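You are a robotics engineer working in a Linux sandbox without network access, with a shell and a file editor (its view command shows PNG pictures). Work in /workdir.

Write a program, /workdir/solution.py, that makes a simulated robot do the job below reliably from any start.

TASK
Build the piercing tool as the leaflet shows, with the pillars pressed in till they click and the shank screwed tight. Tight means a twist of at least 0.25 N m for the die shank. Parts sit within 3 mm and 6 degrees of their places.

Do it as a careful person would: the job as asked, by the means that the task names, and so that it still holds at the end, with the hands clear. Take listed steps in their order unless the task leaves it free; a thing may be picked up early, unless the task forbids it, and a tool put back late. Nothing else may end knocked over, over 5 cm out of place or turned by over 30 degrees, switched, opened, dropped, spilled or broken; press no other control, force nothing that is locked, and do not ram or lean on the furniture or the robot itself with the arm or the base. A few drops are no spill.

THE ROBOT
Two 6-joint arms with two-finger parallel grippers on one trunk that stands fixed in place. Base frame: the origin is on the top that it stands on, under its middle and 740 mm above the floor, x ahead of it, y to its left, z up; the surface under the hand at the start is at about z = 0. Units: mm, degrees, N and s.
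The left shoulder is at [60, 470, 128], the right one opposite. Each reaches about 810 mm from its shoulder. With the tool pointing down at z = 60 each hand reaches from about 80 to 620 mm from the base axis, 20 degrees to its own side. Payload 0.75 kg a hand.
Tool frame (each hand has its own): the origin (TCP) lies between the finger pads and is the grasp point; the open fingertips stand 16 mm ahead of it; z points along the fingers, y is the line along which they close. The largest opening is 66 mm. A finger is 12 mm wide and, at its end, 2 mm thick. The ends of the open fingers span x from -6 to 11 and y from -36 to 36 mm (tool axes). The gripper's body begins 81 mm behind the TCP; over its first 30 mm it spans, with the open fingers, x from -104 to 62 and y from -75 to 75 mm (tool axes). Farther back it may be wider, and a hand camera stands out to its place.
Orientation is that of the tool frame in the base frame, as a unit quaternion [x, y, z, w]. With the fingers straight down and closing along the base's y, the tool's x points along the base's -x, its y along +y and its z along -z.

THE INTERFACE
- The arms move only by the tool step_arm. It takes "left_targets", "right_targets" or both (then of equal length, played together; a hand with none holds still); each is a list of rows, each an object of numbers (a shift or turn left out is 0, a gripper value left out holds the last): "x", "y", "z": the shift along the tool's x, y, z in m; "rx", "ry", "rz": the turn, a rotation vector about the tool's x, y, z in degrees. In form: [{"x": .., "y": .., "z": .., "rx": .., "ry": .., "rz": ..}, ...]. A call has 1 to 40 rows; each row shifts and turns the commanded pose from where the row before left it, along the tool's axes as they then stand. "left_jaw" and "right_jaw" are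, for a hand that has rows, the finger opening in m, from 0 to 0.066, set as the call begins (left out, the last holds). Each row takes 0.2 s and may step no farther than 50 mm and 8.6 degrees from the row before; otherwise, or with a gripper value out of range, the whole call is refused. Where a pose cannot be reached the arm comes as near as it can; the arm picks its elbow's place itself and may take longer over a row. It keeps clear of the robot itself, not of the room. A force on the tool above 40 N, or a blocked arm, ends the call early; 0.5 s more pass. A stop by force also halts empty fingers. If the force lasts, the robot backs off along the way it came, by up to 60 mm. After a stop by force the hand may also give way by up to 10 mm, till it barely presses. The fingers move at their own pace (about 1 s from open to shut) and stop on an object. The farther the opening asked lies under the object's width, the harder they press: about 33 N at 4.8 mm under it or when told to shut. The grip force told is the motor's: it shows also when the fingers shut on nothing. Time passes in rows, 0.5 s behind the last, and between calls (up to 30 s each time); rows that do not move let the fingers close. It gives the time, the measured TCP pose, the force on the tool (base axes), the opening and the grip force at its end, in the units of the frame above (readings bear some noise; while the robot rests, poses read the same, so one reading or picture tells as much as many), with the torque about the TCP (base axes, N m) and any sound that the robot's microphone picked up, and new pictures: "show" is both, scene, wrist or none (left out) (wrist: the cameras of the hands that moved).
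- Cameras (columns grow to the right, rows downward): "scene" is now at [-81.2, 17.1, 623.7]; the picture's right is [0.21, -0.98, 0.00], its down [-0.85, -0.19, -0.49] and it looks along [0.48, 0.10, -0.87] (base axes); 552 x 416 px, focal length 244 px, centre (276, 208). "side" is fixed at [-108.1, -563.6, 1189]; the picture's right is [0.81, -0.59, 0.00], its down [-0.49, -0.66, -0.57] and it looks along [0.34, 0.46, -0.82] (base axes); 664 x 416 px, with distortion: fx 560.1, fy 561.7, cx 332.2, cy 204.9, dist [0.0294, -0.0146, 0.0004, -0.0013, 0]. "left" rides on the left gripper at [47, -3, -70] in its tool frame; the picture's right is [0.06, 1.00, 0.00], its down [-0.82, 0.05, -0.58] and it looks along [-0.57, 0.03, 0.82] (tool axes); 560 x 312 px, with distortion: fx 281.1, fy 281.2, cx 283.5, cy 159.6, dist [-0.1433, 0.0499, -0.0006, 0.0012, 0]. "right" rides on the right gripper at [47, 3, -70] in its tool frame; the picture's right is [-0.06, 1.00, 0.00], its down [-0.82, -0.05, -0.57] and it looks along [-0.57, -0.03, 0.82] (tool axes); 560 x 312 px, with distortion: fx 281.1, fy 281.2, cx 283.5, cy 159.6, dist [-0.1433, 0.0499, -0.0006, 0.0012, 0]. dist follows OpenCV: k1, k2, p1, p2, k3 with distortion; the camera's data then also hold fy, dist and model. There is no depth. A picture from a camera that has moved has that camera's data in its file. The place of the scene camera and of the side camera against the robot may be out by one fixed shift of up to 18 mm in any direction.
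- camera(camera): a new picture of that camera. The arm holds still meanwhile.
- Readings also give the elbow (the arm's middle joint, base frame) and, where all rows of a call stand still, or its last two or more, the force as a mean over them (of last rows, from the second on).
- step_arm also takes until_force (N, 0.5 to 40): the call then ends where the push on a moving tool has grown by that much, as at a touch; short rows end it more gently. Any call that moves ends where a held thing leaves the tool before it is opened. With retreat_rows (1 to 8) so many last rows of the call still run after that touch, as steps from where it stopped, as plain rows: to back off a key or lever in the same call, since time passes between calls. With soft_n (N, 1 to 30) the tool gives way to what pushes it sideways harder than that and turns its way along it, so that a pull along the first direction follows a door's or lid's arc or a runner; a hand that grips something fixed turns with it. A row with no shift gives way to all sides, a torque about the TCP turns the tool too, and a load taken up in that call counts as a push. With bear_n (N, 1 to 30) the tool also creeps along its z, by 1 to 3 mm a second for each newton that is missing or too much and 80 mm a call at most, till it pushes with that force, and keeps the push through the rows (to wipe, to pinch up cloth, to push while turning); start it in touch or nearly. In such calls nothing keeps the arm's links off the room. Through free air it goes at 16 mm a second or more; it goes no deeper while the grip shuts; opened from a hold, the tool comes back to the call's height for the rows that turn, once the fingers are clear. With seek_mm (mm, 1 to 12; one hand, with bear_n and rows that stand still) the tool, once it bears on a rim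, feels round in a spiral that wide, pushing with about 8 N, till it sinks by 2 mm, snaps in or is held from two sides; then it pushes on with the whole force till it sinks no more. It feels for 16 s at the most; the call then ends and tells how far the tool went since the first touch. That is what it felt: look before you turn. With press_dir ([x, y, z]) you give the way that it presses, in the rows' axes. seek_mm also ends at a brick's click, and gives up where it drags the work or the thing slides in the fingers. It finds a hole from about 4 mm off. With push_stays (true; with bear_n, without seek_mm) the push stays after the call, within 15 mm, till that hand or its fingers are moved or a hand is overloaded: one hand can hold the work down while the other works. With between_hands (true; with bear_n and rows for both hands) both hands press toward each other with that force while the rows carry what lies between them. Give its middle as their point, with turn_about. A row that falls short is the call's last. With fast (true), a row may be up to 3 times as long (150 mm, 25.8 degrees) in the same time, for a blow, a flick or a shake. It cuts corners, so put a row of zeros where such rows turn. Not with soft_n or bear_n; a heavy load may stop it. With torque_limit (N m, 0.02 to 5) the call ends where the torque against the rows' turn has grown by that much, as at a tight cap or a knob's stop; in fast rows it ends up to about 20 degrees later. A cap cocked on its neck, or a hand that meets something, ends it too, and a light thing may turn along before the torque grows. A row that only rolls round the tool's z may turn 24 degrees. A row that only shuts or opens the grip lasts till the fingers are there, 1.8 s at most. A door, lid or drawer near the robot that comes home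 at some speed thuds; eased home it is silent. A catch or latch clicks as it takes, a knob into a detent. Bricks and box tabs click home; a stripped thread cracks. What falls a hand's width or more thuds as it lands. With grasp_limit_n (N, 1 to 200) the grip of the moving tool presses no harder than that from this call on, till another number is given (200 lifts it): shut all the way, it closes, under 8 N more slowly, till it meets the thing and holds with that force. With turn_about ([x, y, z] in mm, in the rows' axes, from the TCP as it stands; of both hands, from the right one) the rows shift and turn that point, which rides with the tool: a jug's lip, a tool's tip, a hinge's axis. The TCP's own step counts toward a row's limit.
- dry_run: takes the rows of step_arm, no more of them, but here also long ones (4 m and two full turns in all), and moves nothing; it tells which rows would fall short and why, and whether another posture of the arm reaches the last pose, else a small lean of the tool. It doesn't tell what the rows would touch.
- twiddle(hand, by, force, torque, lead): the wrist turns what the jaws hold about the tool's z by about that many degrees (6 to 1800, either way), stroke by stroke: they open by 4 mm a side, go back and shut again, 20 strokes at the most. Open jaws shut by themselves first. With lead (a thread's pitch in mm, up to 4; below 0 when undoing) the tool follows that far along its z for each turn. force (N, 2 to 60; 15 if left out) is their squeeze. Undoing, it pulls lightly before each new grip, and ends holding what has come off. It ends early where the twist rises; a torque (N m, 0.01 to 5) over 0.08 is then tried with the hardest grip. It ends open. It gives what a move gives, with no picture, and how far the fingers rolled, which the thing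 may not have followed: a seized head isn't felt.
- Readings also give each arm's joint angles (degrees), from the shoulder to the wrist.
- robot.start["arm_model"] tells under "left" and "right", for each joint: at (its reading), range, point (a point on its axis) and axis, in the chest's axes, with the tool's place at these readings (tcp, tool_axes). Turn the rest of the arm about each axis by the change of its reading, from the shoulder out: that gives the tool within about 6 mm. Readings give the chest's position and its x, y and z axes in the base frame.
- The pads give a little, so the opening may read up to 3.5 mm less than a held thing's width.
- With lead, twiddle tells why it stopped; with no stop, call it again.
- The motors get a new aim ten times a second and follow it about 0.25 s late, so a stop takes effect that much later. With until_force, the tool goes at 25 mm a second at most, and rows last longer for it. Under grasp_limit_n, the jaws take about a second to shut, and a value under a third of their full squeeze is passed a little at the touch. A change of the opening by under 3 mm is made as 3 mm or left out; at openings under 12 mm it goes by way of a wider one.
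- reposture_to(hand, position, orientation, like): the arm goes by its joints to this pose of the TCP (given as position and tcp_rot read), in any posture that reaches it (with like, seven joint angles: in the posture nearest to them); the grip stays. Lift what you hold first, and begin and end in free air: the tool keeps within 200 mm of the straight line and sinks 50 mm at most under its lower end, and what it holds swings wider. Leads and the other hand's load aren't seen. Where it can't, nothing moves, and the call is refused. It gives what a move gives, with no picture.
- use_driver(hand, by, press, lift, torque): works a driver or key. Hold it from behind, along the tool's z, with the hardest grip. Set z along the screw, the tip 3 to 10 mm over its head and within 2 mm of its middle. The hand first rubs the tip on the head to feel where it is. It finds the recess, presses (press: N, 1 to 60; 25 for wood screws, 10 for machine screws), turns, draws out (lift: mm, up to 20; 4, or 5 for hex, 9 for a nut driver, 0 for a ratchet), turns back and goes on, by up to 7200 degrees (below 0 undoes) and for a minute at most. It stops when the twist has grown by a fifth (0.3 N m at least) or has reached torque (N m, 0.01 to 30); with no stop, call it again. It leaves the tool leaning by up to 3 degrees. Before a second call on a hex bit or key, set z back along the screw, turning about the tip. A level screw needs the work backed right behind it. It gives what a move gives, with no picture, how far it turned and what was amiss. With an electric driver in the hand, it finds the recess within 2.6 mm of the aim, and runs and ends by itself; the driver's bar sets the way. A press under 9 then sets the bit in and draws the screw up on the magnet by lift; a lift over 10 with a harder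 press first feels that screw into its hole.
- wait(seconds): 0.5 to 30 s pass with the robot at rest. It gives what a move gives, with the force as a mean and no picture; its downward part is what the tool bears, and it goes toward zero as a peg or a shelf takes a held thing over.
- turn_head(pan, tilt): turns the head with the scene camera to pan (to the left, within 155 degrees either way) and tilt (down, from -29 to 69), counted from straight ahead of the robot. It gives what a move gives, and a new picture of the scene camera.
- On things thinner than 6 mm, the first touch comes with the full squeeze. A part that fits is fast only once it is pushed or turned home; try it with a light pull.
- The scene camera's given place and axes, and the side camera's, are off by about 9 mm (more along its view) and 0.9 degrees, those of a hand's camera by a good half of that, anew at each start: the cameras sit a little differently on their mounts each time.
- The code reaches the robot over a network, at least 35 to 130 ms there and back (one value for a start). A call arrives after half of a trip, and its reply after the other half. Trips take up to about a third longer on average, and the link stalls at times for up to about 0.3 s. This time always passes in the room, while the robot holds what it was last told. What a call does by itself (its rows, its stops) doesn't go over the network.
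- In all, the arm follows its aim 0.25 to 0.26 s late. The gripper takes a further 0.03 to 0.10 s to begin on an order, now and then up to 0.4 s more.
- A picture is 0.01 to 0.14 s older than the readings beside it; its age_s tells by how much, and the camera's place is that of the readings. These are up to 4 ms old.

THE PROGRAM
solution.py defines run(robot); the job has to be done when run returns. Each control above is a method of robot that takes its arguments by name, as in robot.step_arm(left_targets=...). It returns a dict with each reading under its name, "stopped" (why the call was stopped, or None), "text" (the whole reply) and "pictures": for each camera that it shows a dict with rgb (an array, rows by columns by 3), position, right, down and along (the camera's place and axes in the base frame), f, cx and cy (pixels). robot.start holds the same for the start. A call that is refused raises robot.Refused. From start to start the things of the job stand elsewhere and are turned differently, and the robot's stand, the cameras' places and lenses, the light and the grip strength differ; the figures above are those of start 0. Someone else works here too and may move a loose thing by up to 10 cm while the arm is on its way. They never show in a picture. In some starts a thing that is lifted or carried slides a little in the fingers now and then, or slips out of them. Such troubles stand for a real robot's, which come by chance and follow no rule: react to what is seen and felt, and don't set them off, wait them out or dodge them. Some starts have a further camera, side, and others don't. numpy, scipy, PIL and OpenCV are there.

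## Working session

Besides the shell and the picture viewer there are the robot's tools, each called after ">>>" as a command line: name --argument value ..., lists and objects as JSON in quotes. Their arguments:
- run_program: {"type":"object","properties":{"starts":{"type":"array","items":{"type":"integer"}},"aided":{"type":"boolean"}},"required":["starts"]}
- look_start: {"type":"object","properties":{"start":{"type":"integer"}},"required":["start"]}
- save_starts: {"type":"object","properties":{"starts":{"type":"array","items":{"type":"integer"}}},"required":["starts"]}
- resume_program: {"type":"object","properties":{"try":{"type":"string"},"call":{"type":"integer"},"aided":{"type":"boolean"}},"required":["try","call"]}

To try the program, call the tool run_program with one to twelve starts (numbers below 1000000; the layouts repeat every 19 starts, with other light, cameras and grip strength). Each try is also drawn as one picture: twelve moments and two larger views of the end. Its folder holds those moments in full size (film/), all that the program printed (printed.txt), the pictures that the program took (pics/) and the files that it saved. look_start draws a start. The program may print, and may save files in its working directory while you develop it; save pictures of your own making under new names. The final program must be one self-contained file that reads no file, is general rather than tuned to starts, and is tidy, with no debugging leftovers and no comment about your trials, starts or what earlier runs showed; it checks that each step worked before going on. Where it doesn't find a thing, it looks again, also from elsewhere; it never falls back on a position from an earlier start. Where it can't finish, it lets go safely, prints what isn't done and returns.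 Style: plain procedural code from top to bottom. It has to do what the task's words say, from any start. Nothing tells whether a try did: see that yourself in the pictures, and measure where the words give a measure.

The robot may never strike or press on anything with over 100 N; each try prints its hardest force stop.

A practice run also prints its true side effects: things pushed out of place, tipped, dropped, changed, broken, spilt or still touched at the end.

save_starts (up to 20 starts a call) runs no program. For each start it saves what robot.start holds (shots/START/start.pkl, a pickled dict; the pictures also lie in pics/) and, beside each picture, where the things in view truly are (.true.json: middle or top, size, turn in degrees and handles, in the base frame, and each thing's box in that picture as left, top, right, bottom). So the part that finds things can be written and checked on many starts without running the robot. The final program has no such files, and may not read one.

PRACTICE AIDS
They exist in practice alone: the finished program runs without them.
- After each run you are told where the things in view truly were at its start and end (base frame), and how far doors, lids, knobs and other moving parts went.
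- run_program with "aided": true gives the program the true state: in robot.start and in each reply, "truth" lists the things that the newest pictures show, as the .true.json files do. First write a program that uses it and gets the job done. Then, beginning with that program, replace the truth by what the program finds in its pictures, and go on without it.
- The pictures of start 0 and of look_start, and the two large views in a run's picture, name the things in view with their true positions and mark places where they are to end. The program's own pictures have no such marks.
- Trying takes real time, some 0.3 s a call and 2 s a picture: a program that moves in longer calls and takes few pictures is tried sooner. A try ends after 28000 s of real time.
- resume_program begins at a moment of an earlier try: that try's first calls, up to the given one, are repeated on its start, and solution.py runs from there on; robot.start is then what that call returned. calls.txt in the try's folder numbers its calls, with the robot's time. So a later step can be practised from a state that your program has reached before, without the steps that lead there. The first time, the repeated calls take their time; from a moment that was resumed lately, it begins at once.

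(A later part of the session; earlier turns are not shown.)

```bash
cd /workdir; ls; wc -l src/*.py; cat dev/build.sh; cat src/a_base.py
```

```text
__pycache__
dev
pics
runs
shots
solution.py
src
src_bak1
src_bak2
start0
v
   394 src/a_base.py
   327 src/b_see.py
   201 src/c_move.py
   260 src/d_find.py
   203 src/d_plan.py
   395 src/e_hands.py
   245 src/f_job.py
    17 src/t1.py
    20 src/t2.py
    15 src/t3.py
     2 src/t4.py
    34 src/t5.py
   107 src/z_dbg.py
  2220 total
#!/bin/bash
# usage: build.sh files...   (names in src without .py)
cd /workdir/src; for f in "$@"; do cat $f.py; done > /workdir/solution.py; python -m py_compile /workdir/solution.py
"""Builds the piercing tool with two soft, loosely calibrated arms.

Every hand picture is matched against edge models of the parts. One Kalman
filter turns these matches into the parts' poses and the arms' own errors.
Lengths are in mm and angles in degrees; poses are 4 x 4 matrices.
"""
import cv2
import numpy as np
from scipy import ndimage
from scipy.spatial.transform import Rotation

X, Y, Z = 0, 1, 2
BOTH = (1, -1)


class Record:
    """A plain bundle of named values."""

    def __init__(self, **values):
        self.__dict__.update(values)


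class Trouble(Exception):
    """A step did not work out."""


world = Record()


# ---------------------------------------------------------------- poses

def shift(x=0.0, y=0.0, z=0.0):
    pose = np.zeros(np.broadcast(x, y, z).shape + (4, 4)) + np.eye(4)
    pose[..., X, 3], pose[..., Y, 3], pose[..., Z, 3] = x, y, z
    return pose


def about(axis, degrees):
    angle = np.radians(degrees)
    i, j = (axis + 1) % 3, (axis + 2) % 3
    pose = np.zeros(np.shape(angle) + (4, 4)) + np.eye(4)
    pose[..., i, i] = pose[..., j, j] = np.cos(angle)
    pose[..., j, i], pose[..., i, j] = np.sin(angle), -np.sin(angle)
    return pose


def twist(step):
    """The pose for a shift followed by a rotation vector."""
    pose = shift(*step[:3])
    pose[:3, :3] = cv2.Rodrigues(np.radians(np.array(step[3:], float)))[0]
    return pose


def between(a, b):
    """The twist, in the axes of pose a, that leads to pose b."""
    pose = inverse(a) @ b
    return np.r_[pose[:3, 3], Rotation.from_matrix(pose[:3, :3]).as_rotvec(degrees=True)]


def inverse(pose):
    return np.linalg.inv(pose)


def carry(pose, points):
    return np.asarray(points) @ np.swapaxes(pose[..., :3, :3], -1, -2) + pose[..., None, :3, 3]


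def adjoint(pose):
    """Restates a small twist of a frame in the axes in which `pose` gives it."""
    turn, place = pose[:3, :3], pose[:3, 3]
    lever = np.radians(np.cross(place, turn.T).T)
    return np.block([[turn, lever], [np.zeros((3, 3)), turn]])


def upright(pose):
    return shift(*pose[:3, 3]) @ about(Z, heading(pose))


def length(vectors):
    return np.linalg.norm(vectors, axis=-1)


def heading(pose):
    return np.degrees(np.arctan2(pose[..., Y, X], pose[..., X, X]))


def lean(pose):
    return np.degrees(np.arccos(np.clip(pose[..., Z, Z], -1, 1)))


# ---------------------------------------------------------------- the parts

def slab(half_x, half_y, low, high, corner=0.0):
    return Record(round=False, half=np.array([half_x, half_y]),
                  low=low, high=high, corner=corner)


def rod(radius, low, high, top_bevel=0.0, foot_bevel=0.0):
    return Record(round=True, radius=radius, low=low, high=high,
                  top_bevel=top_bevel, foot_bevel=foot_bevel)


def pair(x, y, radius, z):
    return [(side * x, side * y, radius, z) for side in BOTH]


def kind(solids, holes, hue, width=0.0, tips=0.0, mass=0.0, swing=0, end=(0, 0)):
    """The fingers grip `width` and end `tips` above the foot.

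    Where the part binds, it is freed by a twist by `swing` or by a push at either `end`.
    From above it shows as a patch of size `patch` (a radius or two half sides) round `middle`.
    """
    shape = Record(solids=solids, holes=holes, hue=np.array(hue, np.float32), width=width, tips=tips,
                   mass=mass, swing=swing, end=np.array(end), frame=np.eye(4), lying=False,
                   round=solids[0].round, height=max(solid.high for solid in solids),
                   radius=max(s.radius if s.round else length(s.half) for s in solids))
    shape.patch = np.array([0.8 * shape.radius]) if shape.round else solids[0].half
    shape.middle = np.array([0, 0, 0.6 * shape.height if shape.round else solids[0].high])
    return shape


def on_its_side(shape, neck, width, slant=0.0, rights=0.0, marks=()):
    """A round part as it lies: its head toward x, and its `neck`, where it is gripped, over the origin.

    Stood up again, it `rights` itself from a lean of so many degrees. `marks` tell its ends apart.
    """
    frame = about(Y, 90 + slant) @ shift(z=-neck)
    rims = carry(frame, [(side * solid.radius, 0, z) for solid in shape.solids for side in BOTH
                         for z in (solid.low + solid.foot_bevel, solid.high - solid.top_bevel)])
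    axis = -rims[:, Z].min()
    return Record(**{**vars(shape), **dict(
        frame=shift(z=axis) @ frame, lying=True, round=False, width=width, tips=max(1.5, axis - 6),
        height=axis + rims[:, Z].max(), radius=length(rims).max(), rights=rights, holes=[*shape.holes, *marks],
        patch=np.array([shape.height, width]) / 2, middle=np.array([shape.height / 2 - neck, 0, axis]))})


def bore(radius, height):
    return [(0, 0, radius, height), (0, 0, radius, 0)]


# Hues are log(red / green) and log(blue / green), counted from the table's.
STEEL, DULL, WOOD, BLUE = (-0.11, 0.21), (-0.09, 0.17), (0.11, -0.09), (-0.33, 0.54)
GREEN, BRONZE, GOLD = (-0.4, -0.16), (0.2, -0.44), (0.11, -0.47)

KINDS = {
    'shoe': kind([slab(92, 42, 0, 24, 8)], pair(64, 0, 9.3, 24) + pair(32, 12, 5.3, 24), STEEL),
    'rack': kind([slab(68, 42, 0, 22, 4)],
                 [(x, side * 23, radius, 22) for side in BOTH
                  for x, radius in ((0, 6.0), (48, 10.0), (-48, 4.7))], WOOD),
    'dowel': kind([rod(5, 0, 50, 1.2, 1.2)], [], DULL, 10, 29, 0.03, 45),
    'block': kind([slab(42, 25, 0, 16, 3)], pair(15, 0, 8.4, 16) + pair(32, 12, 5.5, 16),
                  STEEL, 50, 3, 0.45, end=(30, -8)),
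    'button': kind([rod(8, 0, 22, 1.3, 1.3)], bore(4.3, 22), DULL, 16, 15.5, 0.03, 45),
    'bridge': kind([slab(42, 25, 8, 16.5, 3)],
                   pair(15, 0, 4.6, 16.5) + pair(32, 12, 5.4, 16.5), BLUE, 50, 3, 0.25, end=(30, -8)),
    'pillar': kind([rod(9, 0, 100, 2.9, 1.5)], [], DULL, 18, 42, 0.2, 15),
    'spring': kind([rod(15.2, 0, 40)], bore(9.5, 40), GREEN, 30, 16, 0.04, 15),
    'bush': kind([rod(16, 0, 4.2), rod(12.3, 4.2, 23, 1.2)], bore(9.4, 23), BRONZE, 25, 7, 0.05, 15),
    'plate': kind([slab(83, 25, 0, 12, 5), rod(5, 12, 34, 1)],
                  pair(64, 0, 13.1, 12) + pair(15, 0, 4.45, 12), STEEL, 50, 2, 0.5, end=(38, 0)),
    'punch': kind([rod(3.9, 0, 30), rod(6.4, 30, 38)], [], GOLD, 13, 31, 0.02, 15),
    'shank': kind([rod(22.5, 0, 8), rod(13, 8, 42, 2)], [], STEEL, 45, 1.5, 0.2),
}
FALLEN = {
    'dowel': on_its_side(KINDS['dowel'], 32, 10),
    'button': on_its_side(KINDS['button'], 14, 16, rights=8),
    'pillar': on_its_side(KINDS['pillar'], 54, 18, marks=2 * [(0, 0, 9, 19.5)]),
    'spring': on_its_side(KINDS['spring'], 24, 30, rights=10),
    'bush': on_its_side(KINDS['bush'], 15, 25, slant=11.5, rights=22),
    'punch': on_its_side(KINDS['punch'], 34, 13, slant=-4.8),
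    'shank': on_its_side(KINDS['shank'], 27, 26, slant=17.5, rights=30),
}
PARTS = (['shoe', 'rack', 'plate', 'block', 'bridge', 'shank']
         + 2 * ['spring'] + 2 * ['bush'] + 2 * ['button'] + 2 * ['punch'] + 2 * ['pillar'] + 2 * ['dowel'])


# ---------------------------------------------------------------- the arms

UPPER_ARM, FOREARM, HAND = 305.85, 300.0, 199.7
GRIP_POINT = np.array([3.5, 0, 11])
LOWEST = np.array([-170, -85, 15, -100, 15, -168])
HIGHEST = np.array([170, 78, 150, 100, 120, 168])
STIFFNESS = np.array([43, 265, 227, 10.4, 37, 10.4])   # N m per radian

# An arm's errors: joint zeros, mounting, tool, a part that varies from place
# to place, sag under its own weight, and the lengths of its two long links.
ZERO, BASE, TOOL, LOCAL, FLEX, LINK = (slice(*ends) for ends in (
    (0, 6), (6, 12), (12, 18), (18, 24), (24, 27), (27, 29)))
ARM_DOUBT = np.array([1.2, 1.2, 1.2, 3, 1.5, 1.5] + [4] * 3 + [0.5] * 3 + [0.8] * 3 + [0.3] * 3
                     + [0.6] * 3 + [0.15, 0.15, 0.4] + [0.6, 2, 2] + [2, 2])


def forward(angles, links=(0, 0)):
    """The hand's pose from the shoulder. Elbow angles count from straight."""
    waist, shoulder, elbow, roll, pitch, spin = np.moveaxis(angles, -1, 0)
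    return (about(Z, waist) @ about(Y, shoulder) @ shift(z=UPPER_ARM + links[0])
            @ about(Y, elbow) @ shift(z=FOREARM + links[1])
            @ about(Z, roll) @ about(Y, pitch) @ about(Z, spin) @ shift(z=HAND))


def backward(pose, links=(0, 0)):
    """Joint angles for a pose from the shoulder; too far off, the elbow is straight."""
    upper, fore = UPPER_ARM + links[0], FOREARM + links[1]
    x, y, z = np.moveaxis(pose[..., :3, 3] - HAND * pose[..., :3, Z], -1, 0)
    elbow = np.arccos(np.clip((x * x + y * y + z * z - upper ** 2 - fore ** 2)
                              / (2 * upper * fore), -1, 1))
    shoulder = (np.arctan2(np.hypot(x, y), z)
                - np.arctan2(fore * np.sin(elbow), upper + fore * np.cos(elbow)))
    waist = np.arctan2(y, x)
    wrist = about(Y, -np.degrees(shoulder + elbow)) @ about(Z, -np.degrees(waist)) @ pose
    return np.degrees(np.stack([waist, shoulder, elbow,
                                np.arctan2(wrist[..., Y, Z], wrist[..., X, Z]),
                                np.arccos(np.clip(wrist[..., Z, Z], -1, 1)),
                                np.arctan2(wrist[..., Z, Y], -wrist[..., Z, X])], -1))


def weights(angles, load=0.0):
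    """The weight of the arm and its load as a moment on each joint, in kg m."""
    _, shoulder, elbow, roll, pitch, _ = np.radians(np.moveaxis(angles, -1, 0))
    fore = shoulder + elbow
    hand = (0.072 + 0.21 * load) * (np.sin(fore) * np.cos(pitch)
                                    + np.cos(fore) * np.sin(pitch) * np.cos(roll))
    on_elbow = (0.375 + 0.3 * load) * np.sin(fore) + hand
    on_shoulder = (0.667 + 0.306 * load) * np.sin(shoulder) + on_elbow
    none = 0 * hand
    return np.stack([none, on_shoulder, on_elbow, none, hand, none], -1)


def sag(errors, angles, load):
    flex = np.zeros(6)
    flex[[1, 2, 4]] = errors[FLEX]
    return errors[ZERO] + flex * weights(angles, load)


def hand_pose(arm, angles=None, errors=None):
    """Where the hand truly is at these readings of the motors."""
    angles = arm.angles if angles is None else angles
    errors = arm.errors if errors is None else errors
    true = angles
    for _ in range(3):
        true = angles + sag(errors, true, arm.load)
    return (arm.shoulder @ twist(errors[BASE]) @ forward(true, errors[LINK])
            @ twist(errors[TOOL] + errors[LOCAL]))


def angles_for(arm, poses):
    """The readings of the motors at which the hand truly has these poses."""
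    errors = arm.errors
    true = backward(inverse(arm.shoulder @ twist(errors[BASE])) @ poses
                    @ inverse(twist(errors[TOOL] + errors[LOCAL])), errors[LINK])
    return true - sag(errors, true, arm.load)


def within_reach(angles, spare=0.0):
    return ((angles > LOWEST + spare) & (angles < HIGHEST - spare)).all(-1)


# ---------------------------------------------------------------- the filter

def set_up(robot):
    world.robot = robot
    world.random = np.random.default_rng(0)
    world.arms, world.parts, world.sounds, world.room = [], [], [], None
    world.failures = (Trouble, robot.Refused)
    size = len(ARM_DOUBT)
    for number, name in enumerate(('left', 'right')):
        world.arms.append(Record(
            name=name, side=BOTH[number], shoulder=shift(60, 470 * BOTH[number], 128),
            slot=np.arange(size) + number * size, errors=np.zeros(size), last_look=None,
            table_hue=None, held=None, width=0.0, load=0.0, play=np.zeros((6, 2)),
            play_doubt=np.tile(np.diag([0.06, 0.01]), (6, 1, 1))))
    for number, name in enumerate(PARTS):
        world.parts.append(Record(
            name=name, kind=KINDS[name], slot=np.arange(6) + 2 * size + 6 * number,
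            pose=None, on=None, place=None, fit=None, misses=0, last_seen=None))
    world.shoe, world.rack = world.parts[:2]
    world.doubt = np.diag(np.r_[ARM_DOUBT, ARM_DOUBT, np.ones(6 * len(PARTS))] ** 2)
    for name, x in (('dowel', 0), ('pillar', 48)):
        for part, side in zip(named(name), BOTH):
            put(part, world.rack, shift(x, side * 23, 6), [0.6, 0.6, 0.2, 1, 1, 0.1])
    take_in(robot.start)
    for arm in world.arms:
        reading = arm.shoulder @ forward(arm.angles)
        arm.camera = inverse(reading) @ camera_pose(robot.start['pictures'][arm.name])


def take_in(reply):
    world.reply = reply
    world.sounds += reply.get('heard', '').replace(',', ' ').split()
    for arm in world.arms:
        pose = shift(*reply[arm.name + '_position'])
        pose[:3, :3] = Rotation.from_quat(reply[arm.name + '_tcp_rot']).as_matrix()
        arm.angles = backward(inverse(arm.shoulder) @ pose)
        arm.opening = reply[arm.name + '_grip_width']
        arm.force = np.array(reply.get(arm.name + '_mean force', reply[arm.name + '_wrist_force']))
        arm.torque = np.array(reply[arm.name + '_moment'])


def pose_of(thing):
    """The pose of a part or a hand in the base frame; None stands for the table."""
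    if thing is None:
        return np.eye(4)
    return hand_pose(thing) if thing in world.arms else pose_of(thing.on) @ thing.pose


def slope_of(thing):
    """How the filter's state moves a part or a hand, as a twist in its own axes."""
    slope = np.zeros((6, len(world.doubt)))
    if thing in world.arms:
        pose = hand_pose(thing)
        for index, step in zip(thing.slot, 0.01 * np.eye(len(thing.slot))):
            slope[:, index] = between(pose, hand_pose(thing, errors=thing.errors + step)) / 0.01
    elif thing is not None:
        slope = adjoint(inverse(thing.pose)) @ slope_of(thing.on)
        slope[:, thing.slot] += np.eye(6)
    return slope


def is_known(thing):
    return thing not in world.parts or thing.pose is not None and is_known(thing.on)


def placed_parts():
    return [part for part in world.parts if is_known(part)]


def named(name):
    return [part for part in world.parts if part.name == name]


def on_tool(thing):
    return thing is world.shoe or thing in world.parts and on_tool(thing.on)


def put(part, on, pose, doubt):
    """Forgets what was known of a part and gives it a new pose on its carrier."""
    part.on, part.pose, part.misses = on, pose, 0
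    world.doubt[part.slot] = world.doubt[:, part.slot] = 0
    loosen(part, doubt)


def loosen(part, doubt):
    world.doubt[part.slot, part.slot] += np.square(doubt)


def lay(part, pose, doubt):
    """Notes that a part rests on the table."""
    turn = 0.1 if part.kind.round else 3 * doubt if part.kind.lying else doubt
    put(part, None, shift(*pose[:2, 3]) @ about(Z, heading(pose)), [doubt, doubt, 0.05, 0.03, 0.03, turn])


def slip_spread(part, pivot, slide):
    """The covariance of a held part that turns between the pads and slides down along them."""
    turns = (adjoint(inverse(part.pose) @ shift(*GRIP_POINT))
             * [slide / 4, 0.05, slide / 4, pivot / 6, pivot, pivot / 6])
    return turns @ turns.T + np.diag([0, 0, slide ** 2, 0, 0, 0])


def may_have_slipped(part, pivot, slide):
    world.doubt[np.ix_(part.slot, part.slot)] += slip_spread(part, pivot, slide)


def hand_over(part, carrier):
    """From now on the part moves with another carrier; it stays where it is."""
    pose = inverse(pose_of(carrier)) @ pose_of(part)
    change = np.eye(len(world.doubt))
    change[part.slot] = slope_of(part) - adjoint(inverse(pose)) @ slope_of(carrier)
    world.doubt = change @ world.doubt @ change.T
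    part.on, part.pose = carrier, pose


def learn(slope, before, found, after):
    """Takes in that a twist with covariance `before` was `found` with covariance `after`."""
    gain = np.linalg.solve(before, slope @ world.doubt).T
    step = gain @ found
    world.doubt -= gain @ (before - after) @ gain.T
    world.doubt = (world.doubt + world.doubt.T) / 2
    for arm in world.arms:
        arm.errors = arm.errors + step[arm.slot]
    for part in placed_parts():
        part.pose = part.pose @ twist(step[part.slot])


def forget_local_error(arm):
    """An arm's local error fades with the way that it has gone."""
    if arm.last_look is not None:
        way = length((arm.angles - arm.last_look) / [25, 25, 40, 50, 50, 90])
        keep, slot = np.exp(-way), arm.slot[LOCAL]
        arm.errors[LOCAL] *= keep
        world.doubt[slot] *= keep
        world.doubt[:, slot] *= keep
        world.doubt[slot, slot] += (1 - keep ** 2) * ARM_DOUBT[LOCAL] ** 2
    arm.last_look = arm.angles
```

```bash
cd /workdir; cat src/c_move.py src/d_plan.py
```

```text
# ---------------------------------------------------------------- moving an arm

ROW_KEYS = ('x', 'y', 'z', 'rx', 'ry', 'rz')


def compliance(angles):
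    """How many degrees each joint gives for each newton on the TCP, by base axis."""
    places = forward(np.vstack([angles, angles + 0.01 * np.eye(6)]))[:, :3, 3]
    levers = np.degrees(places[1:] - places[0]) / 0.01 / 1000
    return np.degrees(levers / STIFFNESS[:, None])


def dead_band(arm, angles):
    """A joint rests while its aim leads it by `middle` plus or minus `half`."""
    middle = (arm.play[:, 0] - weights(angles) * [0, 1.3, 1.3, 0, 2.0, 0]
              + compliance(angles)[:, Z] * 9.81 * arm.load)
    half = (arm.play[:, 1] + [0.26, 0.3, 0.3, 0.12, 0.08, 0.3]
            + abs(weights(angles, arm.load)) * [0, 0.55, 0, 0, 0, 0])
    return middle, np.maximum(half, 0.03)


def learn_dead_band(arm, miss, sides, way):
    """Corrects the dead band of each joint that slid by what it fell short of its goal."""
    drift = np.diag([0.015 + 0.1 * way, 0.004 + 0.01 * way]) ** 2
    for joint, scatter in enumerate([0.06, 0.09, 0.15, 0.18, 0.2, 0.2]):
        doubt = arm.play_doubt[joint] + drift
        if abs(sides[joint]) == 1:
            slope = np.array([1, sides[joint]])
            gain = doubt @ slope / (slope @ doubt @ slope + scatter ** 2)
            arm.play[joint] += gain * np.clip(miss[joint], -0.8, 0.8)
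            doubt = doubt - np.outer(gain, slope @ doubt)
        arm.play_doubt[joint] = doubt


def take_aim(arm):
    """Gives the arm a known aim that holds it where it is."""
    arm.aim, arm.pushing = arm.angles + dead_band(arm, arm.angles)[0], 0
    pose = arm.shoulder @ forward(arm.aim)
    take_in(world.robot.reposture_to(
        hand=arm.name, position=pose[:3, 3].tolist(), like=list(world.reply[arm.name + '_joint angles']),
        orientation=Rotation.from_matrix(pose[:3, :3]).as_quat().tolist()))


def send(arm, aims, jaw=None, **options):
    """Plays joint aims as rows. Returns False if the robot stopped short."""
    rows, last = [], arm.aim
    for aim in aims:
        step = between(forward(last), forward(aim))
        count = int(max(length(step[:3]) / 42, length(step[3:]) / 7.8)) + 1
        poses = forward(np.linspace(last, aim, count + 1))
        rows += [dict(zip(ROW_KEYS, (between(a, b) / [1000, 1000, 1000, 1, 1, 1]).tolist()))
                 for a, b in zip(poses, poses[1:])]
        last = aim
    if jaw is not None:
        options[arm.name + '_jaw'] = float(np.clip(jaw, 0, 66)) / 1000
    for first in range(0, len(rows), 40):
        take_in(world.robot.step_arm(**{arm.name + '_targets': rows[first:first + 40]}, **options))
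        if world.reply['stopped'] or any('out of reach' in key for key in world.reply):
            take_aim(arm)
            return False
    arm.aim = last
    return True


def drive(arm, path, jaw=None, rest=1, push=None, shake=0.0, **options):
    """Leads the joints through a path of readings, ahead of their friction.

    `push` is a downward force to build up; with it the hand is taken to be in touch.
    `shake` swings the wrist's aim round by so many degrees, which frees a part that binds.
    """
    middle, half = dead_band(arm, arm.angles)
    sides = np.clip((arm.aim - arm.angles - middle - arm.pushing) / half, -1, 1)
    start, last, aims = arm.angles, arm.angles, []
    for row, angles in enumerate(path, 1):
        middle, half = dead_band(arm, angles)
        arm.pushing = -compliance(angles)[:, Z] * (push or 0) * min(1, 3 * row / len(path))
        sides = np.clip(sides + (angles - last) / [0.03, 0.06, 0.05, 0.1, 0.1, 0.15], -1, 1)
        leads = np.clip(sides + 2 * arm.pushing / half, -1, 1)
        swing = shake * min(1, row / 2, (len(path) - row) / 3) * np.exp(1.3j * row)
        aims.append(angles + middle + half * leads + arm.pushing + [0, 0, 0, 1.2 * swing.real, swing.imag, 0])
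        last = angles
    done = send(arm, aims + aims[-1:] * rest, jaw, **options)
    if done and push is None:
        learn_dead_band(arm, last - arm.angles, sides, min(1, length(last - start) / 20))
    return done


def relax(arm, jaw=None, rows=2, **options):
    """Takes all strain off the joints, so that the hand stays where it is."""
    arm.pushing = 0
    send(arm, [arm.angles + dead_band(arm, arm.angles)[0]] * rows, jaw, **options)


def eased(count):
    """Shares of a way that begin and end slowly."""
    share = np.arange(1, count + 1) / count
    return share * share * (3 - 2 * share)


def glide(arm, goal, pace=12.0, rows=2, **options):
    """Moves the hand, or the foot of what it holds, along a line by about `pace` mm a row."""
    centre = np.eye(4) if arm.held is None else arm.held.pose
    start = hand_pose(arm) @ centre
    way = between(start, goal @ centre)
    count = int(max(length(way[:3]) / pace, length(way[3:]) / 4.5)) + rows
    path = angles_for(arm, np.array([start @ twist(way * share) for share in eased(count)]) @ inverse(centre))
    if not within_reach(path[-1], -4):
        raise Trouble(f'the {arm.name} hand cannot reach')
    return drive(arm, path, **options)


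def lenient(arm, goal, point):
    """The goal for `point` on the hand, without turns too small for the wrist to make."""
    turn = between(goal, hand_pose(arm))[3:]
    return goal @ shift(*point) @ twist(np.r_[0, 0, 0, np.clip(turn, -0.3, 0.3)]) @ shift(*-point)


def settle(arm, goal, point, within, tries=4):
    """Corrects the hand till `point` on it is level with its goal or right above it."""
    for _ in range(tries):
        miss = (carry(goal, [point]) - carry(hand_pose(arm), [point]))[0]
        if length(miss * [1, 1, within / 2]) < within and length(between(goal, hand_pose(arm))[3:]) < 1:
            return
        glide(arm, lenient(arm, goal, point), pace=3)


def raised(arm, pose, height):
    """Joint angles with the hand at least that high, drawn in if it has to be."""
    pose = shift(z=max(0, height - pose[Z, 3])) @ pose
    wrist = pose[:3, 3] - HAND * pose[:3, Z] - arm.shoulder[:3, 3]
    reach = np.sqrt(max(588 ** 2 - wrist[Z] ** 2, 1))
    if height and length(wrist[:2]) > reach:
        pose = shift(*wrist[:2] * (reach / length(wrist[:2]) - 1)) @ pose
    return np.clip(angles_for(arm, pose), LOWEST, HIGHEST)


def route(arm, goal, opening):
    """The lowest way through joint space that keeps clear of everything, if need be by a detour."""
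    start, end = hand_pose(arm), angles_for(arm, goal)
    things = obstacles()
    points, pads = hand_points(arm, opening)
    ends = np.array([start, goal])
    tight = np.minimum(clearance(ends, points, pads, things), 3) - 1.5
    best = (-np.inf, None)
    near = int(length(goal[:2, 3] - start[:2, 3]) < 60)
    ways = [(height, None) for height in near * (0, 70) + (100, 130, 160, 190, 220, 260, 300)]
    ways += [(height, share) for height in (130, 190, 260) for share in (0.5, 0.1, 0.9)]
    for height, share in ways:
        tops = [raised(arm, pose, height) for pose in ends]
        corners = [arm.angles] + tops[:1] * int(start[Z, 3] < height - 5)
        if share is not None:
            corners.append(raised(arm, shift(x=90) @ hand_pose(arm, tops[0] + share * (tops[1] - tops[0])), height))
        corners += tops[1:] * int(goal[Z, 3] < height - 5) + [end]
        path = np.vstack([np.linspace(a, b, 3 + int(abs(b - a).max() / 1.5))
                          for a, b in zip(corners, corners[1:])])
        poses = hand_pose(arm, path)
        gone = np.r_[0, np.cumsum(length(np.diff(carry(poses, [(0, 0, 0), (60, 0, 0)]), axis=0)).max(1))]
        wanted = np.minimum(np.minimum(tight[0] + 0.3 * gone, tight[1] + 0.3 * (gone[-1] - gone)), 20)
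        spare = (clearance(poses, points, pads, things) - wanted).min() - 3 * (share is not None)
        if spare > best[0]:
            best = spare, corners
        if spare >= 0:
            break
    if best[0] < -12 or not within_reach(end, -4):
        raise Trouble(f'the {arm.name} hand has no free way')
    return best[1]


def travel(arm, goal, jaw=None):
    """Takes the hand to a pose through free air."""
    corners = route(arm, goal, max(arm.opening, jaw or 0))
    path = []
    for a, b in zip(corners, corners[1:]):
        way = between(hand_pose(arm, a), hand_pose(arm, b))
        count = int(max(length(way[:3]) / 24, abs(b - a)[:5].max() / 4, abs(b - a)[5] / 5, length(way[3:]) / 5))
        path += [a + share * (b - a) for share in eased(count + 3)]
    arrived = drive(arm, path, jaw, rest=3)
    if arm.held is not None:
        check_grip(arm)
    if not arrived:
        raise Trouble(f'the {arm.name} arm was stopped on its way')


def over(arm, x, y, z, tilt=0.0, turn=0.0):
    """A hand pose that faces away from the shoulder, the fingers tilted outward."""
    facing = np.degrees(np.arctan2(y - arm.shoulder[Y, 3], x - arm.shoulder[X, 3]))
    return shift(x, y, z) @ about(Z, facing + turn) @ about(Y, 180 - tilt)


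def park(arm):
    goal = over(arm, 320, 430 * arm.side, 260)
    if length(goal[:3, 3] - hand_pose(arm)[:3, 3]) > 30:
        travel(arm, goal)


def make_room(arm):
    for other in world.arms:
        if other is not arm:
            park(other)


# ---------------------------------------------------------------- keeping clear

def grid(xs, ys, zs):
    return np.stack(np.meshgrid(xs, ys, zs), -1).reshape(-1, 3).astype(float)


def finger_points():
    """Points on one finger, from its inner face."""
    points = []
    for z in (15.5, 12, 8, 4, 0, -6, -13, -21, -30, -40, -52, -66):
        back = 15.5 - z
        xs = np.linspace(-1.4 - 0.36 * back, 8.4 + 0.2 * back, 3 + int(back > 6) + int(back > 30))
        points.append(grid(xs, np.linspace(0, 2.3 + 0.44 * back, 2 + int(back > 30)), [z]))
    return np.vstack(points)


CELL, LEVEL, LEVELS = 3.0, 15.0, 16
TABLE = np.stack(np.meshgrid(np.arange(0, 690, CELL), np.arange(-660, 661, CELL), [0]), -1)[:, :, 0]
HEAD_POST = kind([rod(45, 0, 60), rod(28, 60, 300)], [], DULL)
ARM_FOOT = kind([rod(70, 0, 180)], [], DULL)
FINGER = finger_points()
BODY = np.vstack([grid(np.linspace(-35, 35, 6), np.linspace(-75, 75, 11), [-81]),
                  grid(np.linspace(-104, -48, 5), np.linspace(-32, 32, 5), [-81]),
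                  grid([44, 62], [-14, 0, 14], [-81, -62]),
                  grid([-110, 62], [-32, 32], [-115, -150]),
                  grid([-35, 35], [-75, 75], [-115]),
                  grid([-45, 45], [-45, 45], [-170, -220])])


def surface_of(shape):
    points = []
    for solid in shape.solids:
        for z in np.linspace(solid.low, solid.high, 2 + int((solid.high - solid.low) / 20)):
            if solid.round:
                points.append(ring(0, 0, solid.radius, z, 10)[:, :3])
            else:
                points.append(grid(*(np.linspace(-h, h, 2 + int(h / 6)) for h in solid.half), [z]))
    return carry(shape.frame, np.vstack(points))


def hand_points(arm, opening):
    """Points on the hand and on what it holds, and the extra room that each needs."""
    points = [BODY] + [on_finger(FINGER, side, opening) for side in BOTH]
    if arm is not None and arm.held is not None:
        points.append(carry(arm.held.pose, surface_of(arm.held.kind)))
    points = np.vstack(points)
    return points, np.where(np.arange(len(points)) < len(BODY), 5.0, 0.0)


def obstacles(without=None):
    robot = [(HEAD_POST, shift(-5, 0))] + [(ARM_FOOT, shift(*arm.shoulder[:2, 3])) for arm in world.arms]
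    return robot + [(part.kind, pose_of(part)) for part in placed_parts()
                    if part.on not in world.arms and part is not without]


def from_clutter(points):
    if world.room is None:
        return np.inf
    cells = np.round((points - TABLE[0, 0]) / [CELL, CELL, LEVEL]).astype(int)
    cells = np.clip(cells[..., ::-1], 0, np.array(world.room.shape) - 1)
    return world.room[cells[..., 0], cells[..., 1], cells[..., 2]]


def clearance(poses, points, pads, things, table=0.0):
    """For each pose, the least distance of its points to the things, the clutter and the table."""
    at = carry(poses, points)
    room = np.minimum(at[..., Z] - table, from_clutter(at))
    for shape, pose in things:
        middle = carry(pose, [(0, 0, shape.height / 2)])[0]
        near = length(poses[..., :3, 3] - middle) < np.hypot(shape.radius, shape.height / 2) + 230
        if not near.any():
            continue
        local = carry(inverse(pose @ shape.frame), at[near])
        for solid in shape.solids:
            if solid.round:
                aside = np.hypot(local[..., X], local[..., Y]) - solid.radius
            else:
                x, y = abs(local[..., X]) - solid.half[X], abs(local[..., Y]) - solid.half[Y]
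                aside = np.hypot(np.maximum(x, 0), np.maximum(y, 0)) + np.minimum(np.maximum(x, y), 0)
            above = np.maximum(solid.low - local[..., Z], local[..., Z] - solid.high)
            gap = np.hypot(np.maximum(aside, 0), np.maximum(above, 0)) + np.minimum(np.maximum(aside, above), 0)
            room[near] = np.minimum(room[near], gap)
    return (room - pads).min(-1)


# ---------------------------------------------------------------- choosing a grip

TILTS = (0, 8, 16, 24, 32)
YAWS = np.arange(0, 360, 15.0)
DETOUR = 3.0


def grip_pose(tips, tilt, yaw):
    """The hand's pose on a part, its lowest corner `tips` above the foot."""
    angle = np.radians(tilt)
    height = tips + 4.5 * np.cos(angle) + 4.9 * abs(np.sin(angle))
    return about(Z, yaw) @ shift(z=height) @ about(Y, 180 - tilt) @ shift(*-GRIP_POINT)


def yaws_of(shape):
    return YAWS if shape.round else YAWS[::12]


def strain(arm, poses, opening, rise, back, things):
    """How awkward each hand pose is, with room to rise and to back off; inf if it cannot be."""
    cost = np.full(len(poses), np.inf)
    stages = np.array([shift(z=rise * share) @ poses for share in (0, 0.3, 0.65, 1)]
                      + [poses @ shift(z=-back * share) for share in (0.3, 1)])
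    angles = angles_for(arm, stages)
    able = within_reach(angles, 3).all(0)
    if able.any():
        points, pads = hand_points(None, opening)
        room = clearance(stages[:, able], points, pads, things).min(0)
        angles = angles[:, able]
        cost[able] = (np.where(room > 0.8, 3 / np.maximum(room, 0.8), np.inf)
                      + np.square(np.maximum(0, 34 - angles[..., 2].min(0)) / 7)
                      + np.square(np.maximum(0, angles[..., 2].max(0) - 125) / 12)
                      + np.square(angles[0, :, 5] / 130) + np.square(angles[0, :, 3] / 50))
    return cost


def strains(part, pose, yaws, tips, opening, rise, back):
    """For each arm and tilt, the strain of each yaw of a grip on the part at a pose."""
    things = obstacles(part)
    return {(arm, tilt): strain(arm, pose @ grip_pose(tips, tilt, yaws), opening, rise, back, things)
            for arm in world.arms for tilt in TILTS}


def ways_to_take(part, pose, rise):
    """For each arm and tilt, the least strain of taking the part, and the yaw for it."""
    shape, yaws = part.kind, yaws_of(part.kind)
    table = strains(part, pose, yaws, shape.tips, min(66, shape.width + 14), rise, shape.height - shape.tips + 12)
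    return {way: (costs.min(), yaws[costs.argmin()], 0) for way, costs in table.items()}


def ways_to_fit(part, pose, rise):
    """Likewise for fitting it, with room to twist it to and fro if that can be had."""
    shape, yaws, ways = part.kind, yaws_of(part.kind), {}
    for way, costs in strains(part, pose, yaws, shape.tips, shape.width + 6, rise, 25).items():
        options = []
        for swing in range(0, shape.swing + 1, 15):
            spans = np.mean([np.roll(costs, -step) for step in range(1 + swing // 15)], 0)
            options.append((spans.min() + (shape.swing - swing) / 5, yaws[spans.argmin()], swing))
        ways[way] = min(options)
    return ways


def best_move(part, taking, giving, toll):
    """The best way to take a part and put it elsewhere; `toll` weighs the hand's tilt."""
    costs = {way: taking[way][0] + giving[way][0] + toll * (way[1] / 16) ** 2 for way in taking}
    arm, tilt = way = min(costs, key=costs.get)
    (_, yaw, _), (_, new_yaw, swing) = taking[way], giving[way]
    return Record(part=part, arm=arm, grip=grip_pose(part.kind.tips, tilt, yaw), turn=new_yaw - yaw,
                  swing=swing, cost=costs[way])


def free_places(part):
    """Places on the table with room for a part, those that both arms reach best first."""
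    places = shift(*grid(np.arange(70, 430, 20), np.arange(-240, 241, 20), [0]).T)
    if not part.kind.round:
        places = np.vstack([places @ about(Z, yaw) for yaw in (0, 45, 90, 135)])
    room = clearance(places, surface_of(part.kind), 0, obstacles(part), table=-40)
    far = np.max([length(places[:, :2, 3] - arm.shoulder[:2, 3]) for arm in world.arms], 0)
    order = np.argsort(far - 3 * room)
    chosen = []
    for place in places[order][room[order] > 14]:
        if len(chosen) < 8 and all(length(place[:2, 3] - other[:2, 3]) > 35 for other in chosen):
            chosen.append(place)
    return chosen


def plan_move(part, lift, spot, rise):
    """The move that takes a part to its spot, or first to where the other hand gets it better."""
    taking = ways_to_take(part, pose_of(part), lift)
    giving = ways_to_fit(part, pose_of(spot), rise)
    best = best_move(part, taking, giving, 1)
    best.spot, best.total = spot, best.cost
    ideal = min(way[0] + (tilt / 16) ** 2 for (_, tilt), way in giving.items())
    if best.cost > ideal + DETOUR + 1:
        for place in free_places(part):
            there = ways_to_take(part, place, 15)
            move = best_move(part, taking, there, 0.3)
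            move.spot = Record(on=None, pose=place)
            move.total = DETOUR + 0.3 * move.cost + best_move(part, there, giving, 1).cost
            if move.total < best.total:
                best = move
    return best


def can_stand(arm, pose):
    return (within_reach(angles_for(arm, pose), 6)
            and clearance(pose[None], *hand_points(arm, 66), obstacles())[0] > 15)


def view_pose(arm, point, turn):
    """A free pose from which the hand's camera sees a point at a slant, or None."""
    for ahead in (45, 70, 100, 130):
        for tilt in (8, 20, 32):
            pose = over(arm, *point, tilt, turn) @ shift(x=0.84 * ahead + 12, z=-ahead)
            if can_stand(arm, pose):
                return pose
    return None
```

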